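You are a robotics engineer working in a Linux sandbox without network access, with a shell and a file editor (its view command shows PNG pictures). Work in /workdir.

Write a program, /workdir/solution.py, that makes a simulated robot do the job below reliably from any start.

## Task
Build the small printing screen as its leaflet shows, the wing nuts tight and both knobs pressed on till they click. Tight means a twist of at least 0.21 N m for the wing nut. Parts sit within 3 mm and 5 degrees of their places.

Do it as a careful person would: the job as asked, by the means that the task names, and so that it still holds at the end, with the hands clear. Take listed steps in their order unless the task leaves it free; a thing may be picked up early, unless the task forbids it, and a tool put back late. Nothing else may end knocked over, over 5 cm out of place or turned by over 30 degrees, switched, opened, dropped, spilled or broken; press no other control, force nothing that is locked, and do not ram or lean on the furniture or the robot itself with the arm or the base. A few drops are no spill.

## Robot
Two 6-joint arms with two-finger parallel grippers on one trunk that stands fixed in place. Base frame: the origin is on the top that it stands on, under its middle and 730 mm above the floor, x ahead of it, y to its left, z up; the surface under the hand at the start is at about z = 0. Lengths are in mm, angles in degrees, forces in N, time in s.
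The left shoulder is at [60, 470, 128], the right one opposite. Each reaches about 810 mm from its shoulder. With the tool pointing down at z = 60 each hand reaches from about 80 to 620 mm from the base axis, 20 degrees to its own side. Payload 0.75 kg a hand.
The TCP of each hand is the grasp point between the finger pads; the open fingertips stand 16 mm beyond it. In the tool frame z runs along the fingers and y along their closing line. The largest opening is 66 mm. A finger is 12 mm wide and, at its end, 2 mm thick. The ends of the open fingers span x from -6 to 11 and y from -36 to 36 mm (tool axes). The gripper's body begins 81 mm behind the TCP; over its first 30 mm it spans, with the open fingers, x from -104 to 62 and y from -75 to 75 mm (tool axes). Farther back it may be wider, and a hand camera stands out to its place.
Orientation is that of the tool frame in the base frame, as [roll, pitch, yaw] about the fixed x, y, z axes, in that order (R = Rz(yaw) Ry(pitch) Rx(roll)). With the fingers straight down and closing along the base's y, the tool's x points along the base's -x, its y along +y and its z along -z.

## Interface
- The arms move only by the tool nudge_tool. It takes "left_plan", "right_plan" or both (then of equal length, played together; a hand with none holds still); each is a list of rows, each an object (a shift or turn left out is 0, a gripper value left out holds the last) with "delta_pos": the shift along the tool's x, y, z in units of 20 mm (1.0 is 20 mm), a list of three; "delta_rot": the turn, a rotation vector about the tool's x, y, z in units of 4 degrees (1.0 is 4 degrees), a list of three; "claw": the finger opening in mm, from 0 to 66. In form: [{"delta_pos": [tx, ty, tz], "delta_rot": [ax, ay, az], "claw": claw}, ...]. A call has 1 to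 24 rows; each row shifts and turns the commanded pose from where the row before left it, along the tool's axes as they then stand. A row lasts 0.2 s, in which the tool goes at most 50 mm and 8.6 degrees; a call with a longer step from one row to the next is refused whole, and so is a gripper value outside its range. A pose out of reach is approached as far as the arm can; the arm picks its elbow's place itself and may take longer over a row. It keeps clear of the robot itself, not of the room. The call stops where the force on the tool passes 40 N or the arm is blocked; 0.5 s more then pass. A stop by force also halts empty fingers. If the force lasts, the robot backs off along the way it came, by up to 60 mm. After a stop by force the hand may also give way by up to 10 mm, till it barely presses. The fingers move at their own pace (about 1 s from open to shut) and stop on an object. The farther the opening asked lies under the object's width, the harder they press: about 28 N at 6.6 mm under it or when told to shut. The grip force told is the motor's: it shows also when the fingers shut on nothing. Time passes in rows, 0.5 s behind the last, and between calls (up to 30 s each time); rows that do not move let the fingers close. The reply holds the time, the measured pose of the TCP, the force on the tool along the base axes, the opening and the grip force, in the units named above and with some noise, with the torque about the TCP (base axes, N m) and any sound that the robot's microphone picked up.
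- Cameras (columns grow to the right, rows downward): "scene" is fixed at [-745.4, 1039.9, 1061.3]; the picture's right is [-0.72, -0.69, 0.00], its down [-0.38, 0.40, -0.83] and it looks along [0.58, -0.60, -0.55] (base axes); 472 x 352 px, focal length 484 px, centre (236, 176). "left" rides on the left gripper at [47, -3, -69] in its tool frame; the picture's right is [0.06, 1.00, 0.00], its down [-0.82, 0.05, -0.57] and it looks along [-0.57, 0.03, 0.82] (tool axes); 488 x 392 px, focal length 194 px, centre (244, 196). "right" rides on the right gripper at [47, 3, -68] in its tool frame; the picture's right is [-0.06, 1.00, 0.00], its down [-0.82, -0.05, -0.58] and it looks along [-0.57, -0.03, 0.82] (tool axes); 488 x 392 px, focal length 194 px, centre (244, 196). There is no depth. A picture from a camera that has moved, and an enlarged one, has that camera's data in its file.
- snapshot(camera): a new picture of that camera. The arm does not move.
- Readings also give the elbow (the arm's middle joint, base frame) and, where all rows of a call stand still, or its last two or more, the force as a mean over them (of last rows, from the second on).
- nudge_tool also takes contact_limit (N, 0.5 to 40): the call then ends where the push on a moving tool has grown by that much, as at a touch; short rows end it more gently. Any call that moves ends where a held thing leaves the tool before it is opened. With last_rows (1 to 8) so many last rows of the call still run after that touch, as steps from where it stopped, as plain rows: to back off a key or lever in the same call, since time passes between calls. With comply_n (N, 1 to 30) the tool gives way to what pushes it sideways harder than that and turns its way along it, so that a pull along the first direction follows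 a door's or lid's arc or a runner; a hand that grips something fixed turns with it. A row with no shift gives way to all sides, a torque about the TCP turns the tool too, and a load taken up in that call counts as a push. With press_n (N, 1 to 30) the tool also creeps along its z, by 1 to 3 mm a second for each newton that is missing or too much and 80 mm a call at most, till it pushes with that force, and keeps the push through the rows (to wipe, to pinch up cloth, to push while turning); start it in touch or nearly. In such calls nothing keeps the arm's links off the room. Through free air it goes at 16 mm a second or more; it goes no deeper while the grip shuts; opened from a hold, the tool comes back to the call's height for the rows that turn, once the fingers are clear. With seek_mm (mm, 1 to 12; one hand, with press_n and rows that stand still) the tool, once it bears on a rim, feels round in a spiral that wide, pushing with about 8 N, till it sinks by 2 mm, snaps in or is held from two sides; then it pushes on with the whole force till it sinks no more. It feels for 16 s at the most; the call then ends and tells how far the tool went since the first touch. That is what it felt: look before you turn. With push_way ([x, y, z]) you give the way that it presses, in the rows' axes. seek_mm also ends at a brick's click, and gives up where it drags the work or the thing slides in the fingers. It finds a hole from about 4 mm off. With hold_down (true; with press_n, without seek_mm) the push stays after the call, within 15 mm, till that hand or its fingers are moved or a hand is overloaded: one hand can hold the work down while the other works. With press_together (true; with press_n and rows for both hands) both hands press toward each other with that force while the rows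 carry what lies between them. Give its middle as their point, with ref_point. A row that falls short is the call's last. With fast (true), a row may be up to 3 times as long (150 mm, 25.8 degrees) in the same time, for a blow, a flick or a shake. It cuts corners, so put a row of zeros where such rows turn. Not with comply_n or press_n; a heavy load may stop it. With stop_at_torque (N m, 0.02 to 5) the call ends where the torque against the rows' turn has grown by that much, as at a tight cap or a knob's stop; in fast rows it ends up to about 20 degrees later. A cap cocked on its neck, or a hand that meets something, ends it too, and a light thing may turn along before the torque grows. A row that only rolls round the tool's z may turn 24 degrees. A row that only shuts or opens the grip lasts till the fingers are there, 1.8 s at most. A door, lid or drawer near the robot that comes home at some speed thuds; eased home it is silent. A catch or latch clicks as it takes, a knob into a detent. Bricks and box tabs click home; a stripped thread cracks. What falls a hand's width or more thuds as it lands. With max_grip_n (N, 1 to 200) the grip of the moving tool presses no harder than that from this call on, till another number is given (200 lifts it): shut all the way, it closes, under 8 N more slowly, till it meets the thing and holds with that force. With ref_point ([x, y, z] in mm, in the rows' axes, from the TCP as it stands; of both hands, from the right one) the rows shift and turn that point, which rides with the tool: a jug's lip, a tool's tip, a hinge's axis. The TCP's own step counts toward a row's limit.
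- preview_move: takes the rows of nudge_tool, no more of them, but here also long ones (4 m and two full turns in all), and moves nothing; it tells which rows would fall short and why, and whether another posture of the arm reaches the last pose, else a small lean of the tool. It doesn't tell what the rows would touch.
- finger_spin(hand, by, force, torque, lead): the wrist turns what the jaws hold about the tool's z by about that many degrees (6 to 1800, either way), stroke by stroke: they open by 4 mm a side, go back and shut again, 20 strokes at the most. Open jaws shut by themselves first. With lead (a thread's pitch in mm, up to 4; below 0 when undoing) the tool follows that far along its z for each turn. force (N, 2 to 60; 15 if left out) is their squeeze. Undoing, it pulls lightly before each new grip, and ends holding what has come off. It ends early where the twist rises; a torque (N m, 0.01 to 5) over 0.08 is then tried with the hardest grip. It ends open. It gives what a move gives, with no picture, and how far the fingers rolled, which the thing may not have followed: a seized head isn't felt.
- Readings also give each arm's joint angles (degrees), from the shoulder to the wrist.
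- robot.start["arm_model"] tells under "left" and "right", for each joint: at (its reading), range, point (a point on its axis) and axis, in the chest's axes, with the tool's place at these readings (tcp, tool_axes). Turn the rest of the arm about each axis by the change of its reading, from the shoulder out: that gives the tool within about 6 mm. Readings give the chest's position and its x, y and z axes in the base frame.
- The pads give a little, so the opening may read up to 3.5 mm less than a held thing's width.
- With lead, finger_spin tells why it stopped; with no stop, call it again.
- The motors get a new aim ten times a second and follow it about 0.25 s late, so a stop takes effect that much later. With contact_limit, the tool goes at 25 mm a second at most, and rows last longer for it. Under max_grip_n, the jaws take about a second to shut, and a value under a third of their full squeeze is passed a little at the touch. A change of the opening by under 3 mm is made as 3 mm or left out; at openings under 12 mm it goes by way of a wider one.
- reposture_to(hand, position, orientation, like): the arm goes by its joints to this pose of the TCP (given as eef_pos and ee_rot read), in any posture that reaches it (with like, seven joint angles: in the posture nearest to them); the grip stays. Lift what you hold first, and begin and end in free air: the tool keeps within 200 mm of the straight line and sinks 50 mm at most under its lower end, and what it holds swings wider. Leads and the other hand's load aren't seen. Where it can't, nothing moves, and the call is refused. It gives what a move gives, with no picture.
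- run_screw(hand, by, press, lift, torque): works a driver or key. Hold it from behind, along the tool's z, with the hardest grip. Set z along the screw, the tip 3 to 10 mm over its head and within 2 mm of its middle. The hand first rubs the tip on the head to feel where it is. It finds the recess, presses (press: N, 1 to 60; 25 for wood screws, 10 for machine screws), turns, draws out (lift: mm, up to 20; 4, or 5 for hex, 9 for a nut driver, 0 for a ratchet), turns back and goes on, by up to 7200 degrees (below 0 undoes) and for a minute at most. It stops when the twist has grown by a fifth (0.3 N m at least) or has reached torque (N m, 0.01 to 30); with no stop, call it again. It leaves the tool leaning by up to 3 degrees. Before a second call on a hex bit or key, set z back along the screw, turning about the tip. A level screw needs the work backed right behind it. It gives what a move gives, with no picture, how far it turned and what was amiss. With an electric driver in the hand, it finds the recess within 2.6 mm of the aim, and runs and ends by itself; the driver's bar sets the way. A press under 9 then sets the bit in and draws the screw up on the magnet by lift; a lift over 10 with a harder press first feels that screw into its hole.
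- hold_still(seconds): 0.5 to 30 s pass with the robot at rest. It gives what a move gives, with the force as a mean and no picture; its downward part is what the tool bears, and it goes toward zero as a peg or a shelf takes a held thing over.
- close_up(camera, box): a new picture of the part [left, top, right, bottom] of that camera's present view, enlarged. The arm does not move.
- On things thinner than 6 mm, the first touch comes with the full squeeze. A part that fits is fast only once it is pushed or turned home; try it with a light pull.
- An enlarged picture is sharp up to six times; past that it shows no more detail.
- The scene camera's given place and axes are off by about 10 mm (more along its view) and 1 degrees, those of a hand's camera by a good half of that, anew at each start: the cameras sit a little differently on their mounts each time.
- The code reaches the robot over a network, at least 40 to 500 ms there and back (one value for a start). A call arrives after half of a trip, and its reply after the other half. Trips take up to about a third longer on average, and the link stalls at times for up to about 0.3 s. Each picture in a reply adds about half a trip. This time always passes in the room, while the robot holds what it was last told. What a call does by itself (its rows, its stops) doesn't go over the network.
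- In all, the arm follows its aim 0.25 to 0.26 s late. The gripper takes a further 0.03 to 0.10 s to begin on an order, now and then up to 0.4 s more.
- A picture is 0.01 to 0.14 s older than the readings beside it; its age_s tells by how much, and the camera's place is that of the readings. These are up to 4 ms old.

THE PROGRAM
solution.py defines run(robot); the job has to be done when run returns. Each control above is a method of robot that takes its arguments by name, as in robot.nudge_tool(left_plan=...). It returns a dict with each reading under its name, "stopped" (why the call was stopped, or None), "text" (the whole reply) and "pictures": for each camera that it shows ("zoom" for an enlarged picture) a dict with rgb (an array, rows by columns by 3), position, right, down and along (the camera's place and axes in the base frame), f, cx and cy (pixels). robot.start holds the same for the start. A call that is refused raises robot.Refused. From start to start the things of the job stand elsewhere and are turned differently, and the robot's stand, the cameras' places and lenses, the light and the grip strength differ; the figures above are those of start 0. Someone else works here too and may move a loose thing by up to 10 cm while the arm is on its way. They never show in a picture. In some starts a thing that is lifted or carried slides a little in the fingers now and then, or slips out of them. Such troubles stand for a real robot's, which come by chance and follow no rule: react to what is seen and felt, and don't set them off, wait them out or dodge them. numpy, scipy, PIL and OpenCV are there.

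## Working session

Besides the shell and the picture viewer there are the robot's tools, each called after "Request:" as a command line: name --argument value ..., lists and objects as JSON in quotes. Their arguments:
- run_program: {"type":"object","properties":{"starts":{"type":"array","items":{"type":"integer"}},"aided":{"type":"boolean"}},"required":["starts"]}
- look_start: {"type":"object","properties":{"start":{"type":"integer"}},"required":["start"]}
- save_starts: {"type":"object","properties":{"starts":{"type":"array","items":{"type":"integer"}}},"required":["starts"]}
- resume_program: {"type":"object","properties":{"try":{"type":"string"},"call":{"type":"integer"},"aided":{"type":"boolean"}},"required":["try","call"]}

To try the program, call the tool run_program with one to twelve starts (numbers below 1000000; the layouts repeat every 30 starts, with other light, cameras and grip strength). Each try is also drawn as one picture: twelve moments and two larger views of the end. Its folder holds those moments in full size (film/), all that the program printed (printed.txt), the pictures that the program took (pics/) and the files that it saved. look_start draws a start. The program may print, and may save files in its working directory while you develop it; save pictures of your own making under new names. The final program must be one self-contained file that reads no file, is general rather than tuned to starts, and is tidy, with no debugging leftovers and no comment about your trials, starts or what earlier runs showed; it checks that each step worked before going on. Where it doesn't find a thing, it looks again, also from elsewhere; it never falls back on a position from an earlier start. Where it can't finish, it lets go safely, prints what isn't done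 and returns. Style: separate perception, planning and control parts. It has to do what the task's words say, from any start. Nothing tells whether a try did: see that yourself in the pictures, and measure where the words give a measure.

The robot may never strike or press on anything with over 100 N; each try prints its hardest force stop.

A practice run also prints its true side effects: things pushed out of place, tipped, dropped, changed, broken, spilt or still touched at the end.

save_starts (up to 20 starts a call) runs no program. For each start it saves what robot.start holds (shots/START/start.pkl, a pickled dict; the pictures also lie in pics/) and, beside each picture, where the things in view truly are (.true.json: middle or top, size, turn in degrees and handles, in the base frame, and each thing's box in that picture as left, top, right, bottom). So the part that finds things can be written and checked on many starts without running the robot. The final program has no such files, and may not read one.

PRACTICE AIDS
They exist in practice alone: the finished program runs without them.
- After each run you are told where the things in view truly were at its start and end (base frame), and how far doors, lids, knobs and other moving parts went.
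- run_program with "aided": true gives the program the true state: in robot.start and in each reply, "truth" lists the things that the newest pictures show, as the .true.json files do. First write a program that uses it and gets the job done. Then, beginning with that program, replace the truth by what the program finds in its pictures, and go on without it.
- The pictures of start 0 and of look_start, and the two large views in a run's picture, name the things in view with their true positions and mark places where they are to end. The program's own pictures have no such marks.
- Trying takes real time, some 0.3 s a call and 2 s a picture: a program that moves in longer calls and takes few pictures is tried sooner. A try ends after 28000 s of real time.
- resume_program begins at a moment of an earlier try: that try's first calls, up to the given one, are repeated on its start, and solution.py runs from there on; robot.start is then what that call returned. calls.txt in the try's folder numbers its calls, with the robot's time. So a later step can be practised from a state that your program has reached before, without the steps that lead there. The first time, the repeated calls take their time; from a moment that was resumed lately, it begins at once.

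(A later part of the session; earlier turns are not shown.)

```bash
cd /workdir; cat dev/t_resume.py; cat dev/build.py; ls runs/071_start54/ck_* | tr '\n' ' ' | sed 's/runs.071_start54.//g'; cat src/a_geometry.py | sed -n 1,182p
```

```text
def run(robot):
    job=restored(); job.build(); job.finish()
import sys,glob,base64,os,re
parts=sorted(glob.glob('/workdir/src/*.py'))
extra=[a for a in sys.argv[1:] if a.endswith('.py')]
txt='\n\n'.join(open(p).read().rstrip('\n')+'\n' for p in parts)
open('/workdir/dev/sol.py','w').write(txt+'\n\ndef note(*a): pass\ndef keep(*a): pass\ndef checkpoint(*a): pass\n')
for a in sys.argv[1:]:
    if a.endswith('.bin'):
        n=int(os.path.basename(a).split('_')[1]); print('resume',a.split('/')[-2],'call',n)
        txt+=f"\nCALL0={n}\nSTATE={base64.b64encode(open(a,'rb').read())!r}\n"
for e in extra: txt+='\n\n'+open(e).read()
if 'final' in sys.argv:
    txt=''.join(l for l in txt.splitlines(True) if not re.match(r'\s*(note|keep|checkpoint)\(',l))
if 'lib' not in sys.argv: open('/workdir/solution.py','w').write(txt)
ck_0148_longbar.bin ck_0208_longbar.bin ck_0248_shortbar.bin ck_0320_shortbar.bin ck_0341_shortbar.bin ck_0369_shortbar.bin ck_0404_washer.bin ck_0412_washer.bin ck_0416_washer.bin ck_0420_washer.bin ck_0424_washer.bin ck_0455_washer.bin ck_0485_washer.bin ck_0541_washer.bin ck_0566_washer.bin ck_0568_washer.bin ck_0670_wingnut.bin ck_0674_wingnut.bin ck_0678_wingnut.bin ck_0682_wingnut.bin ck_0686_wingnut.bin ck_0709_wingnut.bin ck_0713_wingnut.bin ck_0735_wingnut.bin ck_0739_wingnut.bin ck_0763_wingnut.bin ck_0767_wingnut.bin ck_0789_wingnut.bin ck_0793_wingnut.bin ck_0816_wingnut.bin ck_0820_wingnut.bin ck_0843_wingnut.bin ck_0847_wingnut.bin ck_0870_wingnut.bin ck_0874_wingnut.bin ck_0897_wingnut.bin ck_0901_wingnut.bin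 ck_1006_wingnut.bin ck_1010_wingnut.bin ck_1014_wingnut.bin ck_1139_wingnut.bin ck_1144_wingnut.bin ck_1176_wingnut.bin ck_1308_wingnut.bin ck_1346_wingnut.bin ck_1468_wingnut.bin ck_1490_wingnut.bin ck_1495_wingnut.bin ck_1631_wingnut.bin ck_1639_wingnut.bin ck_1646_wingnut.bin ck_1650_wingnut.bin ck_1654_wingnut.bin ck_1718_wingnut.bin ck_1837_wingnut.bin ck_1845_wingnut.bin ck_1851_wingnut.bin ck_1855_wingnut.bin ck_1863_wingnut.bin ck_1938_wingnut.bin ck_1942_wingnut.bin ck_1948_wingnut.bin ck_1951_wingnut.bin ck_1955_wingnut.bin ck_2032_wingnut.bin ck_2036_wingnut.bin ck_2044_wingnut.bin ck_2048_wingnut.bin ck_2052_wingnut.bin ck_2056_wingnut.bin ck_2060_wingnut.bin ck_2064_wingnut.bin ck_2068_wingnut.bin ck_2145_wingnut.bin ck_2149_wingnut.bin ck_2155_wingnut.bin ck_2158_wingnut.bin ck_2162_wingnut.bin ck_2165_wingnut.bin ck_2169_wingnut.bin ck_2177_wingnut.bin ck_2181_wingnut.bin ck_2184_wingnut.bin ck_2259_wingnut.bin ck_2263_wingnut.bin ck_2269_wingnut.bin ck_2272_wingnut.bin ck_2276_wingnut.bin ck_2353_wingnut.bin ck_2357_wingnut.bin ck_2362_wingnut.bin ck_2370_wingnut.bin ck_2374_wingnut.bin ck_2378_wingnut.bin ck_2382_wingnut.bin ck_2386_wingnut.bin ck_2390_wingnut.bin ck_2394_wingnut.bin """Builds the small printing screen: bars, washers, wing nuts and knobs go on the stencil panel.

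Parts of this file, in order: geometry, part models, perception, planning, control, the job.
Lengths are in mm, angles in degrees, poses are 4x4 matrices in the base frame.
"""
import copy
import functools
import itertools

import cv2
import numpy as np
from scipy.ndimage import gaussian_filter
from scipy.optimize import least_squares
from scipy.spatial import ConvexHull
from scipy.spatial.transform import Rotation

# ======================================================================================
# Geometry and arm kinematics
# ======================================================================================

UP = np.array([0.0, 0.0, 1.0])


def rot_x(a):
    c, s = np.cos(np.radians(a)), np.sin(np.radians(a))
    return np.array([[1, 0, 0], [0, c, -s], [0, s, c]])


def rot_y(a):
    c, s = np.cos(np.radians(a)), np.sin(np.radians(a))
    return np.array([[c, 0, s], [0, 1, 0], [-s, 0, c]])


def rot_z(a):
    c, s = np.cos(np.radians(a)), np.sin(np.radians(a))
    return np.array([[c, -s, 0], [s, c, 0], [0, 0, 1]])


def rot_of(vector):
    return Rotation.from_rotvec(np.array(vector, float), degrees=True).as_matrix()


def vector_of(R):
    return Rotation.from_matrix(R).as_rotvec(degrees=True)


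def pose(R=None, p=(0, 0, 0)):
    T = np.eye(4)
    if R is not None:
        T[:3, :3] = R
    T[:3, 3] = p
    return T


def shift(x=0.0, y=0.0, z=0.0):
    return pose(None, (x, y, z))


def flat_pose(x, y, yaw, z=0.0):
    return pose(rot_z(yaw), (x, y, z))


def twist(v):
    """The pose of a rotation vector and a shift."""
    return pose(rot_of(v[:3]), v[3:6])


def inverse(T):
    return pose(T[:3, :3].T, -T[:3, :3].T @ T[:3, 3])


def apply(T, X):
    return np.asarray(X, float) @ T[:3, :3].T + T[:3, 3]


def blend(A, B, t):
    R = A[:3, :3] @ rot_of(t * vector_of(A[:3, :3].T @ B[:3, :3]))
    return pose(R, A[:3, 3] + t * (B[:3, 3] - A[:3, 3]))


def pose_error(goal, T):
    """The shift and the turn (base axes) that lead from T to the goal."""
    return np.r_[goal[:3, 3] - T[:3, 3], vector_of(goal[:3, :3] @ T[:3, :3].T)]


def heading(v):
    return float(np.degrees(np.arctan2(v[1], v[0])))


def yaw_of(T):
    return heading(T[:3, 0])


def levelled(T, z=None):
    return flat_pose(T[0, 3], T[1, 3], yaw_of(T), T[2, 3] if z is None else z)


def tilt_of(T):
    return float(np.degrees(np.arccos(np.clip(T[2, 2], -1, 1))))


def wrap(a, period=360.0):
    return (a + period / 2) % period - period / 2


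def norm(v):
    return float(np.linalg.norm(v))


def unit(v):
    return v / (np.linalg.norm(v, axis=-1, keepdims=True) + 1e-12)


def tool_pose(p, yaw, lean=0.0):
    """Fingers down, camera looking toward `yaw`; a positive lean lowers the camera's side."""
    return pose(rot_z(yaw) @ rot_y(180.0 - lean), p)


SHOULDER = {"left": np.array([60.0, 470.0, 128.0]), "right": np.array([60.0, -470.0, 128.0])}
UPPER_ARM, ELBOW_OFFSET, FOREARM, HAND = 305.85, 11.227, 300.0, 199.8
JOINT_LOW = np.array([-170.0, -98.0, 24.0, -170.0, 7.0, -171.0])
JOINT_HIGH = np.array([170.0, 66.0, 170.0, 170.0, 122.0, 171.0])
OUTWARD_STOP, INWARD_STOP = -65.3, 75.9
JOINT_SIGN = {"left": np.array([-1, 1, 1, -1, 1, -1]), "right": np.ones(6)}


def chain(side, q):
    """The tool's pose, and a point and the axis of each joint."""
    base = rot_z(q[0])
    shoulder = SHOULDER[side]
    elbow = shoulder + base @ rot_y(q[1] + ELBOW_OFFSET)[:, 2] * UPPER_ARM
    fore = base @ rot_y(q[1] + q[2])
    wrist = elbow + fore[:, 2] * FOREARM
    bent = fore @ rot_z(q[3]) @ rot_y(q[4])
    points = np.array([shoulder, shoulder, elbow, wrist, wrist, wrist])
    axes = np.array([base[:, 2], base[:, 1], base[:, 1], fore[:, 2], bent[:, 1], bent[:, 2]])
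    return pose(bent @ rot_z(q[5]), wrist + bent[:, 2] * HAND), points, axes


def forward(side, q):
    return chain(side, q)[0]


def solve_joints(side, T):
    """The elbow-up joint angles for a tool pose, or None beyond the arm's length."""
    w = T[:3, 3] - T[:3, 2] * HAND - SHOULDER[side]
    cosine = (w @ w - UPPER_ARM ** 2 - FOREARM ** 2) / (2 * UPPER_ARM * FOREARM)
    if abs(cosine) > 1:
        return None
    bend = np.arccos(cosine)
    upper = np.arctan2(np.hypot(w[0], w[1]), w[2]) - np.arctan2(
        FOREARM * np.sin(bend), UPPER_ARM + FOREARM * cosine)
    q = [heading(w), np.degrees(upper) - ELBOW_OFFSET, np.degrees(bend) + ELBOW_OFFSET]
    M = (rot_z(q[0]) @ rot_y(q[1] + q[2])).T @ T[:3, :3]
    return np.array(q + [heading(M[:, 2]), tilt_of(M), heading((-M[2, 0], M[2, 1]))])


def within_limits(q, margin=0.0):
    return q is not None and bool(np.all(q > JOINT_LOW + margin) and np.all(q < JOINT_HIGH - margin))


def inward_turn(side, q):
    """How far the shoulder is turned toward the other arm; the robot keeps that between two stops."""
    return q[0] * JOINT_SIGN[side][0]


def jacobian(side, q):
    """Shift (mm) and turn (degrees) of the tool for each degree of each joint."""
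    T, points, axes = chain(side, q)
    return np.vstack([np.radians(np.cross(axes, T[:3, 3] - points)).T, axes.T])


def gravity_load(side, q):
    """About the torque (N m) that the arm's weight puts on each joint."""
    T, points, axes = chain(side, q)
    masses = ((0.3 * points[1] + 0.7 * points[2], 0.8, 2), ((points[2] + points[3]) / 2, 0.85, 3),
              (points[3] + 85 * T[:3, 2], 0.8, 6))
    load = np.zeros(6)
    for centre, mass, joints in masses:
        arm = centre - points[:joints]
        load[:joints] += 9.81e-3 * mass * (arm[:, 0] * axes[:joints, 1] - arm[:, 1] * axes[:joints, 0])
    return load
```

```bash
cd /workdir; cat src/g_plan.py
```

```text
# ======================================================================================
# Planning: which arm brings which part where
# ======================================================================================

SPOTS = np.array(list(itertools.product(range(170, 540, 20), range(-470, 480, 20))), float)
DETOUR_COST, AWKWARD_COST = 12, 14
STATIONS = list(itertools.product(range(290, 380, 10), range(-80, 81, 20), range(0, 360, 10)))


def other(side):
    return "left" if side == "right" else "right"


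def remoteness(p):
    """A rough cost for a place that neither arm reaches easily with an upright hand."""
    return min(2 * max(inward_turn(side, [bearing(side, p)]) - 67, 0) + 0.3 * max(radius_of(side, p) - 565, 0) for side in SHOULDER)


def turns_of(kind):
    """The turns about the upright axis that leave a part as good as it was."""
    return [pose(rot_z(yaw)) for yaw in range(0, 360, 180 if kind in BARS else 30)]


def with_up(up):
    """An orientation in which this direction of a part points upward."""
    axis = np.cross(up, UP)
    return rot_of(np.degrees(np.arccos(np.clip(up[2], -1, 1))) * (unit(axis) if norm(axis) > 1e-6 else np.eye(3)[0]))


def settled_poses(part, turn_over):
    """(cost, pose when let go, pose at rest) for setting a part down as it lay, or a quarter turn nearer upright."""
    kind, now = part.kind, part.pose[2, :3]
    if kind is NUT:
        now = unit(now * (0, 1, 1))
    if part.upright or not turn_over:
        T = kind.resting(with_up(UP if part.upright else now))
        return [(0.0, T, T)]
    poses = []
    for target in [UP] if now[2] > -0.3 else [np.array([0.0, way, 0.0]) for way in (1, -1)]:
        toward = unit(np.cross(target, now))
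        for tilt in (kind.topple if target is UP else 35) * np.array([0, 0.35, 0.7, 0.87, 1]) if abs(now[2] + 0.5) > 0.2 else [0]:
            poses.append((0.7 * tilt, kind.resting(with_up(rot_of(tilt * toward) @ target)), kind.resting(with_up(target))))
    return poses


class Transfer:
    """One arm takes a part with a grip and lets it go at a goal: a seat, or a spot where it comes to rest."""

    def __init__(self, side, part, grip, cost, goal, seat=None, at_rest=None):
        self.side, self.part, self.grip, self.cost = side, part, grip, cost
        self.goal, self.seat, self.at_rest = goal, seat, at_rest


def cheapest(options):
    return min((option for option in options if option), key=lambda option: option.cost, default=None)


class Planner:
    def __init__(self, scene, room):
        self.scene, self.room = scene, room
        self.failed_poses, self.failed_seats, self.used_spots, self.spin_cache = [], [], [], {}

    def effort(self, side, tool, opening, blocks, rise=CARRY_HEIGHT):
        """The cost of bringing the open fingers down to a pose."""
        cost = strain(self.room, side, tool, rise, opening)
        return cost if cost == np.inf else cost + crowding(tool, opening, blocks)

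    def usable_grips(self, side, part, rough=False):
        """The square or the rough grips that this arm can take, with their costs, the cheapest first."""
        scene, usable = self.scene, []
        floor = min(scene.floor_under(part.middle, [part]), part.kind.model.lowest(part.pose) + 4)
        blocks = [block for block in scene.blocks([part]) + part.blocks()[1:] if block[3] > floor + 1]
        for grip in rough_grips(part, floor) if rough else grips_of(part, floor, scene.rest):
            tool = grip.tool_for(part.pose)
            failures = sum(norm(pose_error(tool, failed)) < reach for failed, reach in self.failed_poses)
            usable.append((grip.cost + 15 * failures + self.effort(side, tool, grip.opening, blocks), grip))
        return sorted((pair for pair in usable if pair[0] < np.inf), key=lambda pair: pair[0])

    def can_spin(self, side, p):
        """Whether this arm can turn its upright hand all round over a point."""
        key = (side, round(p[0] / 4), round(p[1] / 4))
        if key not in self.spin_cache:
            self.spin_cache[key] = all(
                self.room.reachable(side, tool_pose((4 * key[1], 4 * key[2], z), bearing(side, p) + turn), 4)
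                for z in (43, 90) for turn in (0, -75, 75, -150, 150))
        return self.spin_cache[key]

    def seat_effort(self, side, kind, grip, goal, blocks):
        tool = grip.tool_for(goal)
        if grip.only_to_shift or kind is NUT and not self.can_spin(side, goal[:3, 3]):
            return np.inf
        q = solve_joints(side, tool)
        room_to_turn = 0.2 * abs(q[5] + 125) if kind is NUT and q is not None else 0
        poor_view = max(167 - tilt_of(tool), 0) if kind in BARS else 0
        return self.effort(side, shift(z=4) @ tool, grip.opening, blocks, 42 if kind is NUT else CARRY_HEIGHT) + room_to_turn + poor_view

    def to_seat(self, side, part, grips):
        """The cheapest way for this arm to bring a part straight to an open seat, or None."""
        scene, kind, best = self.scene, part.kind, None
        blocks = [block for block in scene.blocks([part]) if block[3] > kind.seats[0][2, 3] + 1]
        for (grip_cost, grip), seat, turn in itertools.product(grips, scene.open_seats(kind), turns_of(kind)):
            if best and grip_cost >= best.cost:
                break
            goal = scene.seat_pose(kind, seat) @ turn
            cost = grip_cost + self.seat_effort(side, kind, grip, goal, blocks) + 12 * self.failed_seats.count((side, kind, seat))
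            if cost < (best.cost if best else np.inf):
                best = Transfer(side, part, grip, cost, goal, seat)
        return best

    def mounting_grips(self, side, kind, panel, seats):
        """The grips of an upright part with which this arm can reach one of these seats, the cheapest first."""
        grips, known = [], {}
        for grip in grips_of(Part(kind, np.eye(4)), 0.0):
            key = round(grip.held[0, 2], 2)
            if kind not in (WASHER, KNOB) or key not in known:
                known[key] = min((self.seat_effort(side, kind, grip, panel @ kind.seats[seat] @ turn, [])
                                  for seat in seats for turn in turns_of(kind)), default=np.inf)
            grips.append((grip.cost + known[key], grip))
        return sorted((pair for pair in grips if pair[0] < np.inf), key=lambda pair: pair[0])

    def free_places(self, part, spots, reserved):
        """For each spot with room for the part: its place on the floor there, and the yaws that fit."""
        scene = self.scene
        taken = np.zeros(GRID.shape[:2], bool) if reserved is None else reserved.copy()
        for foot, half_x, half_y, _ in scene.blocks([part]):
            taken |= cells_under(foot, half_x, half_y)
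        space = np.minimum(scene.elbow_room, distances(taken))
        on_panel = cells_under(*panel_block(scene.panel)[:3])
        inside, outside = distances(~on_panel), distances(on_panel)
        half = part.kind.size[0] / 2 - 12 if part.kind in BARS else 0.0
        for spot in spots:
            floor = PANEL_TOP * on_panel[cells_of(spot)]
            yaws = []
            for yaw in range(0, 360, 15 if part.kind in BARS else 30):
                axis = spot + np.linspace(-half, half, 13)[:, None] * rot_z(yaw)[:2, 0]
                level = inside[cells_of(axis[4:9])].min() > 20 if floor else outside[cells_of(axis)].min() > 24
                if level and space[cells_of(axis)].min() > (24 if part.kind in BARS else 36):
                    yaws.append(yaw)
            if yaws:
                yield spot, floor, yaws

    def to_spot(self, side, part, grips, spots, turn_over=False, onward=None, reserved=None, enough=6):
        """The cheapest way to set a part down at one of the first few spots that will do, or None.

        `onward` tells the cost of going on from a pose at rest.
        """
        blocks, poses = self.scene.blocks([part]), settled_poses(part, turn_over)
        grips, best = distinct(grips, part), None
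        for spot, floor, yaws in itertools.islice(self.free_places(part, spots, reserved), 80 if grips else 0):
            before = best
            repeats = sum(norm(spot - used) < 25 for used in self.used_spots)
            for yaw, (pose_cost, let_go, at_rest) in itertools.product(yaws, poses):
                place, pose_cost = flat_pose(*spot, yaw, floor), pose_cost + 3 * max(repeats - 1, 0) ** 2
                for grip_cost, grip in grips:
                    limit = (best.cost if best else np.inf) - pose_cost - grip_cost
                    if limit <= 0:
                        break
                    cost = self.effort(side, grip.tool_for(place @ let_go), grip.opening, blocks)
                    if cost < limit:
                        cost += onward(place @ at_rest) if onward else 0
                        if cost < limit:
                            best = Transfer(side, part, grip, pose_cost + grip_cost + cost, place @ let_go, None, place @ at_rest)
                        break
            enough -= bool(before or best)
            if enough <= 0:
                break
        return best

    def handy_spots(self, side, part, near=0.15):
        """Spots well within this arm's reach, the easiest and nearest first."""
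        cost = np.linalg.norm(SPOTS - sweet_spot(side)[:2], axis=1) + near * np.linalg.norm(SPOTS - part.middle[:2], axis=1)
        return SPOTS[np.argsort(cost)]

    def shared_spots(self, giver):
        """Spots that both arms may reach, the easiest first; the one who takes over needs the straighter hand."""
        radii = [np.linalg.norm(SPOTS - SHOULDER[side][:2], axis=1) for side in (giver, other(giver))]
        cost = np.maximum(radii[0] - 20, radii[1]) + 2 * np.maximum(250 - SPOTS[:, 0], 0)
        return SPOTS[np.argsort(cost)][np.sort(cost) < 680]

    def onward_to_seat(self, side, part):
        """A function that tells what it costs this arm to mount a part like this one from a pose."""
        scene, kind = self.scene, part.kind
        seats = scene.open_seats(kind)
        grips, blocks = self.mounting_grips(side, kind, scene.panel, seats), scene.blocks([part])
        failures = min(self.failed_seats.count((side, kind, seat)) for seat in seats)

        def onward(T):
            costs = (cost + self.effort(side, grip.tool_for(T), grip.opening, blocks) for cost, grip in grips)
            return 12 * failures + min(itertools.islice((cost for cost in costs if cost < np.inf), 4), default=np.inf)
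        return onward if grips else None

    def turning_over(self, side, part, grips):
        """The way to stand a part up, else to lay it where it can be stood up."""
        def onward(T):
            laid = Part(part.kind, T)
            self.scene.parts.remove(part)
            way = self.to_spot(side, laid, self.usable_grips(side, laid), [laid.middle[:2]], True)
            self.scene.parts.append(part)
            return 60 + way.cost if way else np.inf
        spots = self.handy_spots(side, part)
        return (self.to_spot(side, part, grips, spots, True)
                or self.to_spot(side, part, grips, spots, False, onward, enough=1))

    def next_transfer(self, kind):
        """The next move that brings a loose part of this kind nearer to an open seat, or None.

        Small parts are all stood up first. A part is also set down on its way where another grip or arm does much better.
        """
        options = [(side, part, self.usable_grips(side, part))
                   for part in self.scene.loose(kind) if part.seen_closely for side in SHOULDER]
        options = sorted((option for option in options if option[2]), key=lambda option: option[2][0][0])
        upright = [option for option in options if option[1].upright]
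        turnings = filter(None, (self.turning_over(*option) for option in options if not option[1].upright))
        turning = next(turnings, None) if kind in SMALL_PARTS else None
        if turning:
            return turning
        best = cheapest(self.to_seat(*option) for option in upright)
        worth = (best.cost if best else np.inf) - DETOUR_COST * (1 + len(self.used_spots))
        for same_arm, (side, part, grips) in itertools.product((True, False), upright):
            onward = self.onward_to_seat(side if same_arm else other(side), part) if grips[0][0] + 4 < worth else None
            spots = self.handy_spots(side, part) if same_arm else self.shared_spots(side)
            detour = onward and self.to_spot(side, part, grips, spots, False, onward)
            if detour and detour.cost < worth:
                return detour
        best = best or next(turnings, None)
        for side, part, grips in upright:
            if not best and (grips[0][0] > 25 or grips[0][1].only_to_shift):
                best = self.to_spot(side, part, grips, self.handy_spots(side, part))
        for part in self.scene.loose(kind):
            if not best and all(part is not option[1] for option in upright):
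                best = self.fetching(part)
        return best

    def fetching(self, part, reserved=None):
        """The way to bring a small part to a handy spot in a rough grip, or None."""
        if part.kind in BARS or not part.seen_closely:
            return None
        return cheapest(self.to_spot(side, part, self.usable_grips(side, part, True), self.handy_spots(side, part),
                                     reserved=reserved) for side in SHOULDER)

    def clearing(self, part, reserved):
        """The way to put a part down outside the reserved cells, or None."""
        ways = []
        for side in SHOULDER:
            grips, spots = self.usable_grips(side, part), self.handy_spots(side, part)
            ways.append(self.to_spot(side, part, grips, spots, True, reserved=reserved)
                        or self.to_spot(side, part, grips, spots, reserved=reserved))
        return cheapest(ways) or self.fetching(part, reserved)

    def in_the_way(self, kind):
        """The loose parts that lie on the open seats of this kind."""
        blocks = [Part(kind, self.scene.seat_pose(kind, seat)).blocks()[0] for seat in self.scene.open_seats(kind)]
        return [part for part in self.scene.loose() if gap_to_blocks(part.outline(), blocks) < -1]

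    def mounting(self, part):
        """The way to bring this part straight to a seat, or None."""
        if not (part.seen_closely and part.upright):
            return None
        return cheapest(self.to_seat(side, part, self.usable_grips(side, part)) for side in SHOULDER)

    def steadying_pose(self, side, panel, stud_place, blocks=()):
        """Where this arm's shut fingers can press on the frame, well clear of a hand that turns on that stud."""
        points = [(x, y) for x in (-75, -25, 25, 75) for y in (86, -86)] + [(x, y) for x in (116, -116) for y in (43, -43)]
        options = []
        for p, turn, lean in itertools.product(apply(panel, flat(points, FRAME_TOP)), (0, 35, -35), (12, 28)):
            tool = pinch(p, bearing(side, p) + turn, lean, FRAME_TOP)
            body = apply(tool, np.vstack([Room.HAND, (0, 0, -HAND)]))
            apart = np.linalg.norm(body[:, :2] - stud_place[:2], axis=1).min()
            own_side = (body[-1, 1] - stud_place[1]) * np.sign(SHOULDER[side][1])
            if apart > 155 and own_side > 130 and norm(p[:2] - stud_place[:2]) > 150:
                cost = self.effort(side, shift(z=8) @ tool, 0, blocks) + 0.2 * max(230 - apart, 0) + 0.2 * lean
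                options.append((cost, tool))
        cost, tool = min(options, key=lambda option: option[0], default=(np.inf, None))
        return tool if cost < np.inf else None

    def pressing_pose(self, knob):
        """The arm and the pose that can best press a knob down with the shut fingertips."""
        top, options = apply(knob.pose, (0, 0, KNOB.size[2])), []
        for side, turn, lean in itertools.product(SHOULDER, (0, 45, -45), (0, 12, -12, 25)):
            tool = pinch(top, bearing(side, top) + turn, lean, top[2])
            options.append((strain(self.room, side, tool) + abs(lean), side, tool))
        return min(options, key=lambda option: option[0])[1:]

    def turning_arm(self, panel, seat, spare=0.0):
        """The arm that can turn a nut on this seat while the other one holds the frame, or None."""
        p = (panel @ NUT.seats[seat])[:3, 3]
        for side in sorted(SHOULDER, key=lambda side: radius_of(side, p)):
            if all(self.can_spin(side, p[:2] + spare * step) for step in rectangle(0.7, 0.7)):
                if spare or self.steadying_pose(other(side), panel, p) is not None:
                    return side
        return None

    def workable(self, panel, kinds):
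        """Whether all that is left to do for these kinds can be done with the panel at this pose."""
        scene = self.scene
        if NUT in kinds and not all(self.turning_arm(panel, seat) for seat in scene.unfinished_seats(NUT)):
            return False
        return all(any(self.mounting_grips(side, kind, panel, [seat]) for side in SHOULDER)
                   for kind in kinds for seat in scene.open_seats(kind))

    def panel_shift(self, shunned=()):
        """The way to pull the panel by a bar to a workable place: the pull, the parts in the way, the cells swept.

        The place is chosen well away from the shunned parts.
        """
        scene, options = self.scene, []
        outlines = [(part, part.outline()) for part in scene.loose()]
        edge = flat([(x, y) for x in np.linspace(-130, 130, 9) for y in np.linspace(-100, 100, 7)], 0)
        for x, y, yaw in STATIONS:
            goal = flat_pose(x, y, yaw)
            turn = abs(wrap(yaw - yaw_of(scene.panel)))
            if turn <= 90 and all(self.turning_arm(goal, seat, 14) for seat in scene.unfinished_seats(NUT)):
                way = [blend(scene.panel, goal, t) for t in np.linspace(0.1, 1, 10)]
                if min(scene.elbow_room[cells_of(apply(T, edge))].min() for T in way[2:]) > 6:
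                    blocks = [panel_block(T) for T in way]
                    hit = [part for part, outline in outlines if gap_to_blocks(outline, blocks) < 5
                           or part.kind is NUT and gap_to_blocks(outline, blocks[-1:]) < 18]
                    cost = 60 * len(hit) + 0.2 * norm(goal[:2, 3] - scene.panel[:2, 3]) + 0.3 * turn + 0.2 * abs(y)
                    cost += sum(remoteness((goal @ kind.seats[seat])[:3, 3]) for kind in (*BARS, KNOB) for seat in scene.open_seats(kind))
                    cost += sum(5 * max(40 - gap_to_blocks(part.outline(), blocks[-1:]), 0) for part in shunned)
                    options.append((cost, way, hit))
        handles = [(cost, side, bar, grip) for side in SHOULDER for bar in scene.mounted() if bar.kind in BARS
                   for cost, grip in self.usable_grips(side, bar) if not grip.only_to_shift]
        handles.sort(key=lambda handle: handle[0])
        for _, way, hit in sorted(options, key=lambda option: option[0])[:80]:
            moves = [T @ inverse(scene.panel) for T in way]
            pulls = (Transfer(side, bar, grip, cost, way[-1]) for cost, side, bar, grip in handles
                     if all(strain(self.room, side, move @ grip.tool_for(bar.pose)) < np.inf for move in moves[::-3]))
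            pull = next(pulls, None)
            if pull and all(self.workable(shift(x, y) @ way[-1], LEAFLET_ORDER) for x, y in rectangle(5, 5)):
                swept = np.any([cells_under(T, 130, 100) for T in [scene.panel] + way], axis=0)
                return pull, hit, swept
        return None


class PinSearch:
    """Chooses where to aim a part at its pins, from a cloud of guesses at how far off they were measured.

    An offset is ahead, aside and, for a bar, how much farther aside its front end is.
    """

    def __init__(self, kind):
        spread = (1.2, 0.6, 0.5) if kind in BARS else (0.8, 0.7, 0.0)
        self.guesses = np.random.default_rng(1).standard_t(4, (3000, 3)) * spread
        self.guesses[0] = 0
        self.weights = np.ones(len(self.guesses))
        self.ends, self.play = ((1, -1), 1.7) if kind in BARS else ((0,), 1.05 if kind is NUT else 1.5)

    def chances(self, offset):
        """For each guess and each pin, the chance that it finds its hole."""
        miss = self.guesses - offset
        distance = np.hypot(miss[:, :1], miss[:, 1:2] + miss[:, 2:] * self.ends)
        return 0.9 / (1 + np.exp(np.minimum((distance - self.play) / 0.25, 30)))

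    def best_offset(self):
        return max(self.guesses[:400], key=lambda offset: self.weights @ self.chances(offset).prod(1))

    def learn(self, offset, went_in):
        """Takes in a failed try; `went_in` tells for each pin whether it surely found its hole."""
        chances = self.chances(offset)
        self.weights *= (1 - chances.prod(1)) * np.where(went_in, chances + 0.1, 1).prod(1)


def distinct(grips, part):
    """The best few grips; of those that differ only by the turn about a round part, the cheapest."""
    if part.kind in (WASHER, KNOB) and part.upright:
        grips = list({round(grip.held[0, 2], 1): (cost, grip) for cost, grip in grips[::-1]}.values())
    return sorted(grips, key=lambda pair: pair[0])[:24]
```

```bash
cd /workdir; python3 dev/build.py lib; cd dev; cat > t46.py <<'E'
from sol import *
np.set_printoptions(precision=0,suppress=True)
room=Room()
for b in (45,60,75,90,105):
  for lean in (0,):
    ok=[]
    for yaw in range(0,360,15):
        T=pose(rot_z(yaw)@rot_x(b)@rot_y(180-lean),(*sweet_spot('right')[:2],60+0.6*b))
        q=room.posture('right',T,10)
        if q is not None: ok.append(yaw)
    print(b,lean,ok)
E
python3 t46.py
```

```text
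45 0 [0, 15, 30, 45, 60, 75, 90, 150, 165, 180, 195, 210, 225, 240, 255, 330, 345]
60 0 [0, 15, 30, 45, 60, 180, 195, 210, 225, 240, 255, 270, 285, 315, 330, 345]
75 0 [0, 15, 30, 45, 195, 210, 225, 240, 255, 270, 285, 315, 330, 345]
90 0 [0, 15, 30, 210, 225, 240, 255, 270, 285, 315, 330, 345]
105 0 [0, 15, 225, 240, 255, 270, 285, 315, 330, 345]
```

```bash
cd /workdir; cat > dev/t_lodge.py <<'E'
def run(robot):
    job=restored(); hand=job.hand('right'); arm=hand.arm
    dummy=Part(NUT,np.eye(4))
    spot=next(job.planner.free_places(dummy,job.planner.handy_spots('right',dummy,0),None))[0]
    note('spot',spot)
    def T(b,yaw=0): return pose(rot_z(yaw)@rot_x(b)@rot_y(180),(*spot,60+0.6*b))
    arm.swing(shift(z=60)@T(0),rest=1); keep('a',arm.look())
    for b in (30,45,60,75,90):
        arm.line(T(b),rest=3); keep('a',arm.look())
    arm.line(shift(z=60)@T(0),rest=1); keep('a',arm.look())
E
python3 dev/build.py runs/071_start54/ck_1139_wingnut.bin dev/t_lodge.py dev/wrap.py
```

```text
resume 071_start54 call 1139
```

Request:
resume_program --try "071_start54" --call 1139

```text
start 54: the program ran to its end; ended at 1487 s after 23 calls; force stops 0; side effects: none; picture: runs/072_start54/film.png
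truly, at the start (base frame, mm): stencil panel middle [232.0, 9.0, 15.0], turned -147.0 degrees; long frame bar middle [388.0, 227.0, 10.0], turned 1.0 degrees; short frame bar middle [496.0, -22.0, 16.0], turned -55.0 degrees; long frame bar middle [476.0, 292.0, 10.0], turned 0.0 degrees; short frame bar middle [455.0, -287.0, 16.0], turned -105.0 degrees; washer middle [371.0, 461.0, 18.0], turned -127.0 degrees; washer middle [335.0, 413.0, 18.0], turned -127.0 degrees; washer middle [427.0, 419.0, 18.0], turned -127.0 degrees; washer middle [392.0, 371.0, 18.0], turned -127.0 degrees; lifting knob middle [220.0, -177.0, 15.0], turned 94.0 degrees; lifting knob middle [428.0, -540.0, 15.0], turned -136.0 degrees; wing nut middle [258.0, -391.0, 7.0], turned 5.0 degrees; wing nut middle [209.0, -445.0, 7.0], turned 161.0 degrees; wing nut middle [368.0, -207.0, 7.0], turned 47.0 degrees; wing nut middle [252.0, -230.0, 7.0], turned -150.0 degrees; washer rest middle [381.0, 416.0, 9.0], turned -127.0 degrees
truly, at the end (base frame, mm): stencil panel middle [289.0, 3.0, 15.0], turned -93.0 degrees; long frame bar middle [376.0, -1.0, 12.0], turned -93.0 degrees; short frame bar middle [284.0, -112.0, 18.0], turned 177.0 degrees; long frame bar middle [204.0, 8.0, 12.0], turned 87.0 degrees; short frame bar middle [296.0, 120.0, 18.0], turned 177.0 degrees; washer middle [369.0, -117.0, 23.0], turned -150.0 degrees; washer middle [210.0, 124.0, 23.0], turned -158.0 degrees; washer middle [197.0, -108.0, 23.0], turned -36.0 degrees; washer middle [382.0, 115.0, 23.0], turned -159.0 degrees; lifting knob middle [220.0, -177.0, 15.0], turned 94.0 degrees; lifting knob middle [428.0, -540.0, 15.0], turned -136.0 degrees; wing nut middle [329.0, -265.0, 9.0], turned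 -2.0 degrees; wing nut middle [404.0, -182.0, 6.0], turned -68.0 degrees; wing nut middle [375.0, -305.0, 9.0], turned -60.0 degrees; wing nut middle [395.0, -267.0, 9.0], turned -60.0 degrees; glue can nozzle middle [450.0, 568.0, 147.0], slid to -0.0 (shut 0.0, open 3.0)
truly, parts that move: glue can nozzle slides from 0 (shut) to 3 (open) mm: -0 at the start, -0 to -0 on the way, -0 at the end
```

```bash
cd /workdir; grep '#' runs/072_start54/replies.txt; python3 dev/ks.py 072_start54 0 9999 '*'
```

```text
# spot [ 370. -210.]
7
```

View /workdir/pics/m.png

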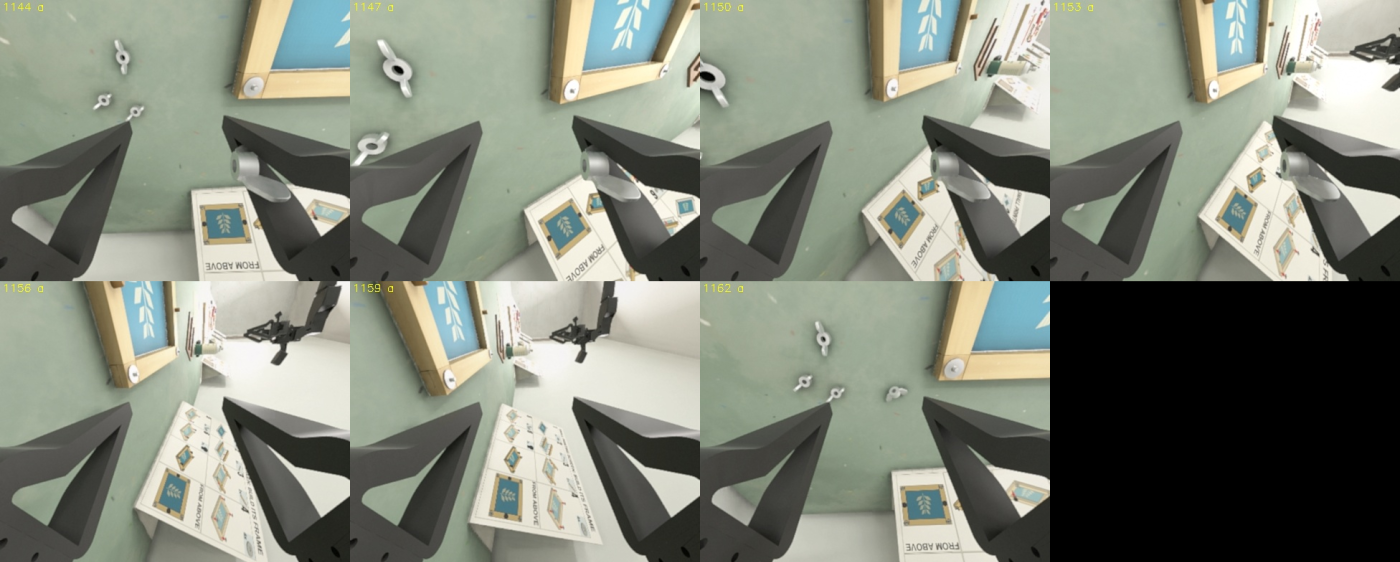

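```bash
cd /workdir/dev; cat rp.py; cat ../src/e_detect.py
```

```text
from dv import *
import sol, functools, os
exec(open('/workdir/dev/wrap.py').read().split('def checkpoint')[0]+'''
def restored(data): return _build(_pk.loads(_zl.decompress(data)))''',sol.__dict__)
def folder(run): return sorted(glob.glob(f'/workdir/runs/{run}*'))[0]
@functools.lru_cache(None)
def calls(run):
    L=pickle.load(open(folder(run)+'/calls.pkl','rb')); out={}; n=None
    refused=[int(l.split()[0]) for l in open(folder(run)+'/replies.txt') if 'REFUSED' in l[:40]]
    first=[l.split() for l in open(folder(run)+'/replies.txt') if l[0].isdigit()][0]
    n=int(first[0])-1-[k for k,c in enumerate(L) if c[0] not in('snapshot','close_up','preview_move')][0]
    for c in L:
        n+=1
        while n in refused: n+=1
        out[n]=c
    return out
def job_at(run,n):
    cks=sorted(glob.glob(folder(run)+'/ck_*.bin')); ok=[c for c in cks if int(c.split('ck_')[1][:4])<=n]
    return sol.restored(open((ok or cks[:1])[-1],'rb').read())
def pic(run,n,job=None):
    job=job or job_at(run,n); C=calls(run); name,kw,_=C[n]; side=kw['camera']; arm=job.hands[side].arm
    k=max(m for m in C if m<n and side+'_finger_gap' in C[m][2]); arm.take(C[k][2])
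    fs=sorted((f for f in glob.glob(folder(run)+'/pics/*.png') if not os.path.basename(f).startswith('000_')),key=lambda f:int(os.path.basename(f).split('_')[0]))
    ns=[m for m in C if C[m][0] in('snapshot','close_up')]; f=fs[ns.index(n)-len(ns)]
    return arm.picture_of(load(f))
def kept(run,n,name): return pickle.load(open(folder(run)+f'/k_{n:04d}_{name}.pkl','rb'))
def kept_list(run,name): return sorted(int(f.split('/k_')[1][:4]) for f in glob.glob(folder(run)+f'/k_*_{name}.pkl'))
# ======================================================================================
# Perception: finding the parts
# ======================================================================================

STENCIL = Model([Line(flat(rectangle(102, 72), PANEL_TOP))])


def mask_picture(picture, mask):
    """A picture that shows only this mask."""
    data = {"rgb": np.dstack([mask.astype(np.uint8) * 200] * 3), "f": picture.f,
            "cx": picture.centre[0], "cy": picture.centre[1]}
    return Picture(data, picture.camera, picture.blockers)


def stencil_mask(picture):
    """The largest blue patch, with its holes filled."""
    r, g, b = np.moveaxis(cv2.GaussianBlur(picture.rgb, (0, 0), 1).astype(float), 2, 0)
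    blue = ((b - r) / (b + r + 10) > 0.23) & (b > 0.95 * g) & (b > 50)
    outlines, _ = cv2.findContours(blue.astype(np.uint8), cv2.RETR_EXTERNAL, cv2.CHAIN_APPROX_NONE)
    mask = np.zeros(blue.shape, np.uint8)
    if outlines:
        cv2.drawContours(mask, [max(outlines, key=cv2.contourArea)], -1, 1, -1)
    return mask


def pixels_of(mask):
    return np.argwhere(mask)[:, ::-1] + 0.5


def footprint(picture, mask, z):
    """Middle, length, width and heading of the smallest rectangle round a mask laid at height z."""
    X = picture.on_plane(pixels_of(mask), z)[:, :2].astype(np.float32)
    middle, (a, b), angle = cv2.minAreaRect(X)
    return np.array(middle), max(a, b), min(a, b), angle + 90 * (b > a)


def find_panel(picture, guess=None, model=PANEL):
    """The panel's pose from its blue stencil and the print on it, or None.

    Bars on the panel hide the stencil's near edges, so then poses nearer to the camera are tried as well.
    """
    mask, bare = stencil_mask(picture), model is PANEL
    if mask.sum() < 400:
        return None
    middle, _, _, angle = footprint(picture, mask, PANEL_TOP)
    spread = (4, 4, 4, 30, 30, 20) if bare else (1, 1, 4, 30, 30, 2)
    starts = [flat_pose(*middle, angle), flat_pose(*middle, angle + 90)] + ([] if guess is None else [guess])
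    rough = [fit_model([mask_picture(picture, mask)], STENCIL, T, spread, (40, 25, 12, 6, 3)) for T in starts]
    rough = max(rough, key=lambda fit: fit.quality * fit.count).pose
    toward = unit(picture.camera[:2, 3] - middle)
    starts = [rough] + [shift(*step * toward) @ levelled(rough, 0) for step in (() if bare else (6, 13))]
    starts = [T @ pose(rot_z(turn)) for T in starts for turn in (0, 180)]
    best = best_fit([picture], model, starts, spread, (5, 3, 2, 1, 1) if bare else (9, 6, 4, 3, 2, 1, 1))
    return best if best.quality > (0.6 if bare else 0.5) and best.count > 100 else None


def stencil_place(pictures):
    """Roughly where the panel lies, from the picture that shows most of its stencil; None where none does."""
    patches = []
    for picture in pictures:
        mask = stencil_mask(picture)
        if mask.sum() > 100:
            middle, length, width, _ = footprint(picture, mask, PANEL_TOP)
            patches += [(length * width, np.r_[middle, 0])] * bool(120 < length < 260 and middle[0] < 540)
    return max(patches, key=lambda patch: patch[0], default=[None])[-1]
```

```bash
cd /workdir/dev; cat > t47.py <<'E'
from rp import *
import cv2
runs=sorted(f.split('/')[-2] for f in glob.glob('/workdir/runs/0*/calls.pkl') if f.split('/')[-2][:3] in sys.argv[1:])
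for run in runs:
    C=calls(run); fs=sorted((f for f in glob.glob(folder(run)+'/pics/*.png') if not os.path.basename(f).startswith('000_')),key=lambda f:int(os.path.basename(f).split('_')[0]))
    ns=[m for m in C if C[m][0] in('snapshot','close_up')]; file=dict(zip(ns[::-1],fs[::-1]))
    groups={'left':[],'right':[]}; last=None; prev={'left':-99,'right':-99}
    for n in sorted(C):
        name,kw,r=C[n]
        if 'left_finger_gap' in r: last=r
        if name=='snapshot' and last and n in file:
            s=kw['camera']
            if last[s+'_finger_gap']>64 and 195<last[s+'_eef_pos'][2]<250:
                if n-prev[s]>9: groups[s].append([])
                groups[s][-1].append(file[n]); prev[s]=n
    out=[]
    for s in groups:
        G=[np.array([cv2.imread(f,0) for f in g]) for g in groups[s] if len(g)>=8]
        if len(G)<2: continue
        ref=G[0].max(0).astype(int); dark=cv2.erode((ref<90).astype(np.uint8),np.ones((5,5),np.uint8))>0
        out.append((s[0],int(dark.sum()/1000),int(np.median(ref[dark])),[int((dark&(np.median(g,0)>ref+25)).sum()) for g in G[1:]]))
    if out: print(run,out)
E
python3 t47.py 068 069 070 071
```

```text
068_start63 [('l', 45, 47, [0, 0]), ('r', 44, 25, [0, 0])]
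068_start77 [('l', 43, 48, [0, 0, 0, 0, 0, 0, 0, 0, 0]), ('r', 44, 46, [0, 0, 0, 0, 0, 0, 0, 0, 0])]
068_start87 [('l', 31, 70, [14, 16, 0, 4, 4, 4, 0]), ('r', 43, 56, [0, 0, 0, 0, 0, 0, 0])]
068_start89 [('l', 45, 34, [0, 0, 0]), ('r', 44, 44, [0, 0, 0])]
069_start34 [('l', 46, 49, [0]), ('r', 45, 47, [0])]
069_start36 [('l', 34, 60, [0, 0]), ('r', 41, 56, [0, 0])]
069_start39 [('l', 44, 43, [0]), ('r', 41, 38, [0])]
069_start40 [('l', 39, 54, [0, 0]), ('r', 42, 43, [0, 0])]
069_start77 [('l', 43, 48, [0, 0, 0]), ('r', 44, 46, [0, 0, 0])]
070_start41 [('l', 40, 56, [0, 0, 0]), ('r', 41, 38, [0, 0, 0])]
070_start45 [('l', 55, 58, [2, 2]), ('r', 38, 58, [8, 5])]
070_start46 [('l', 45, 48, [0]), ('r', 42, 43, [0])]
070_start48 [('l', 40, 52, [0, 0, 0]), ('r', 43, 51, [836, 0, 0])]
070_start49 [('l', 44, 35, [0, 0]), ('r', 42, 43, [0, 0])]
070_start51 [('l', 44, 33, [0]), ('r', 47, 38, [0])]
070_start52 [('l', 42, 47, [0, 0, 0]), ('r', 45, 41, [0, 0, 0])]
071_start42 [('l', 39, 59, [0]), ('r', 45, 57, [0])]
071_start53 [('l', 43, 50, [1, 0]), ('r', 44, 48, [0, 38])]
071_start54 [('l', 34, 67, [0, 0, 0, 0, 0, 0, 0, 0]), ('r', 43, 51, [0, 2238, 1609, 1988, 1861, 1686, 1595, 1305])]
071_start55 [('l', 44, 46, [0]), ('r', 42, 43, [0])]
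071_start56 [('l', 44, 43, [0]), ('r', 43, 50, [0])]
071_start58 [('l', 36, 61, [0, 0, 0, 0]), ('r', 45, 45, [0, 0, 0, 0])]
```

```bash
cd /workdir/dev; cat > t48.py <<'E'
from rp import *
import cv2
run='070_start48'; C=calls(run)
fs=sorted((f for f in glob.glob(folder(run)+'/pics/*.png') if not os.path.basename(f).startswith('000_')),key=lambda f:int(os.path.basename(f).split('_')[0]))
ns=[m for m in C if C[m][0] in('snapshot','close_up')]; file=dict(zip(ns[::-1],fs[::-1]))
sel=[n for n in ns if 854<n<1150 and C[n][0]=='snapshot' and C[n][1]['camera']=='right']
sel=sel[0:1]+sel[9:24:2][:7]
ims=[]
for n in sel:
    im=cv2.resize(cv2.imread(file[n]),(366,294)); cv2.putText(im,str(n),(3,14),0,.5,(0,255,255)); ims.append(im)
cv2.imwrite('/workdir/pics/m.png',np.vstack([np.hstack(ims[:4]),np.hstack(ims[4:8])]))
E
python3 t48.py; ./n.sh 070_start48 835 1000 150 | head -30
```

```text
835 settled 1 1.06 [0.2 0.2 -0.3 0 0.2 0.2]
836 settled 0 0.96 [0.2 0.2 -0.3 0 0.2 0.2]
837 at grip [0.7 -0.9 2 0.3 -0.4 -0]
838 gripped 31.5 27.7 [0.8 -1.2 2.1 0.2 -0.5 0]
844 panel 0.79 170 [0.5 -1.6 -0.7 -0.1 0.1 -0.1]
844 hold 0.81 479 [-0.2 -0.8 -0.2 1.1 0.1 0.2]
844 pins 1 0.94 197 [0.5 0.1 0 0 0 -0]
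853 settled 4 0.32 [-0.3 0 -0.2 0.1 0.2 -0.2]
854 SETBACK stopped in row 2 (right hand): the held thing left the tool; the commanded pose is now the measured one
932 panel again [0.69, 0.75, 0.78, 0.69, 0.71] [1.8 -0.9 0.8 0.2 -0.1 0.9]
932 spots 0.63[152 -348] 0.61[202 -230] 0.42[392 -232] 0.40[436 -286] 0.39[376 -288] 0.20[106 -318] 0.14[568 -516] 0.12[282 414] 0.11[320 442] 0.08[29
932 survey [279.5 -34.9] -85.71 wall -580.0 knob[152 -348 15] knob[202 -230 15] wing nut[391 -232 10] wing nut[436 -286 10] wing nut[376 -287 10]
936 fits wing nut 0.32 wing nut 0.42 knob 0.00 knob 0.00
936 inspect right wing nut [198.5 -153.5 33]
936 transfer right wing nut [375.8 -286.8 9.8] tilt 0.03 -> 0 [373.9 -144.1 24.5] 0.0 cost 6.62 leans 180.0 179.97
941 check wing nut 0.88 307 [-0 -0.3 0.2 -0.1 -0.1 0]
943 settled 1 0.3 [-0.1 -0 0.1 0.1 -0.1 0.1]
944 settled 0 0.84 [-0.1 -0 0.1 0.1 -0.1 0.1]
945 at grip [-0.7 0.7 -0.5 -0 0.3 0.4]
946 gripped 31.8 28.3 [-0.4 0.6 0.3 0 0.1 0.4]
952 panel 0.83 97 [-0.2 -0.4 0.4 0 0.1 0.1]
952 hold 0.65 474 [-0.5 -0.6 0.2 0.4 0.3 1.5]
952 pins 1 0.71 154 [-0.3 -0.3 0 0 -0 0]
962 settled 5 0.51 [-0.1 0 -0.1 -0 0.1 -0.1]
963 offset [0 0 0] landed [-0.2 0.4 0]
966 hold 0.61 290 [-1.2 -0 0.4 0.3 -3.8 0.5]
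966 lifted [-1.3 -0.3 14.5] washer 0.65 [-0.9 0.6 16.4] -3.3
968 hold 0.62 292 [-0 -0 0 -0.1 0.1 -0.1]
968 lifted [-2.2 -1.5 24.1] washer 0.61 [-2 0.5 27] -4.3
976 panel 0.84 93 [0.7 -1.9 0.4 -0.1 0 -0.4]Traceback (most recent call last):
  File "/workdir/dev/t48.py", line 11, in <module>
    cv2.imwrite('/workdir/pics/m.png',np.vstack([np.hstack(ims[:4]),np.hstack(ims[4:8])]))
                                      ~~~~~~~~~^^^^^^^^^^^^^^^^^^^^^^^^^^^^^^^^^^^^^^^^^^
    return _nx.concatenate(arrs, 0, dtype=dtype, casting=casting)
           ~~~~~~~~~~~~~~~^^^^^^^^^^^^^^^^^^^^^^^^^^^^^^^^^^^^^^^
ValueError: all the input array dimensions except for the concatenation axis must match exactly, but along dimension 1, the array at index 0 has size 1464 and the array at index 1 has size 732
```

View /workdir/pics/m.png

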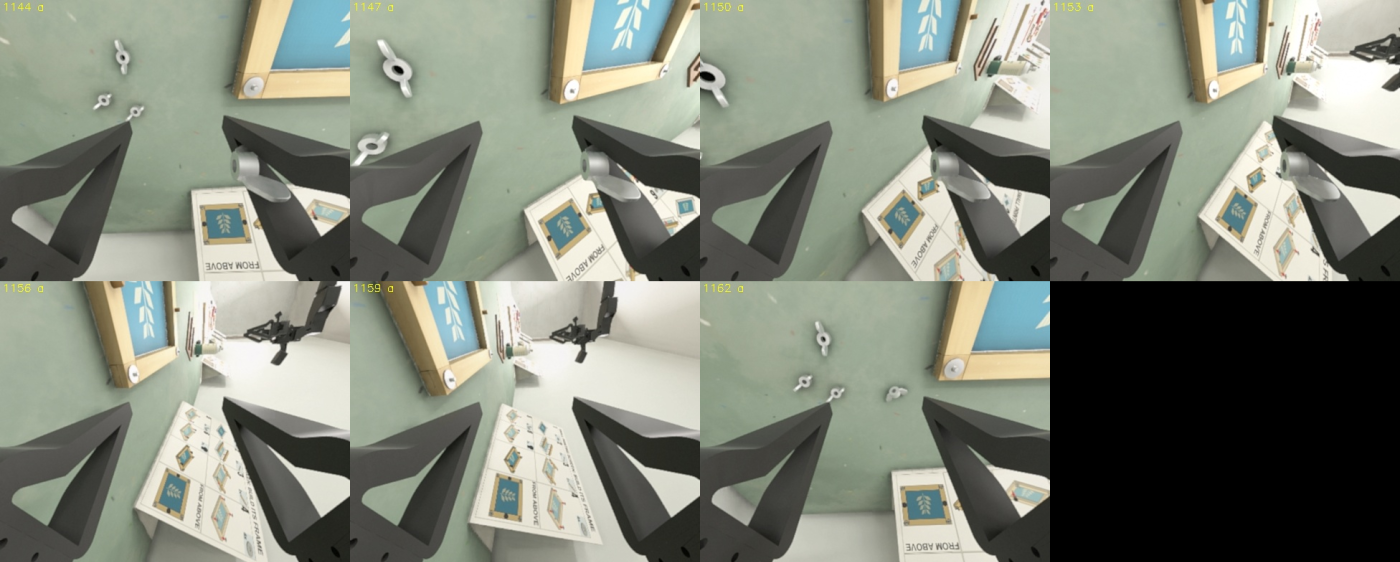

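```bash
cd /workdir/dev; sed -i 's/sel=sel\[0:1\]+.*/sel=(sel[0:12:3]+sel[13:]+sel)[:8]/' t48.py; python3 t48.py
```

```text
(no output)
```

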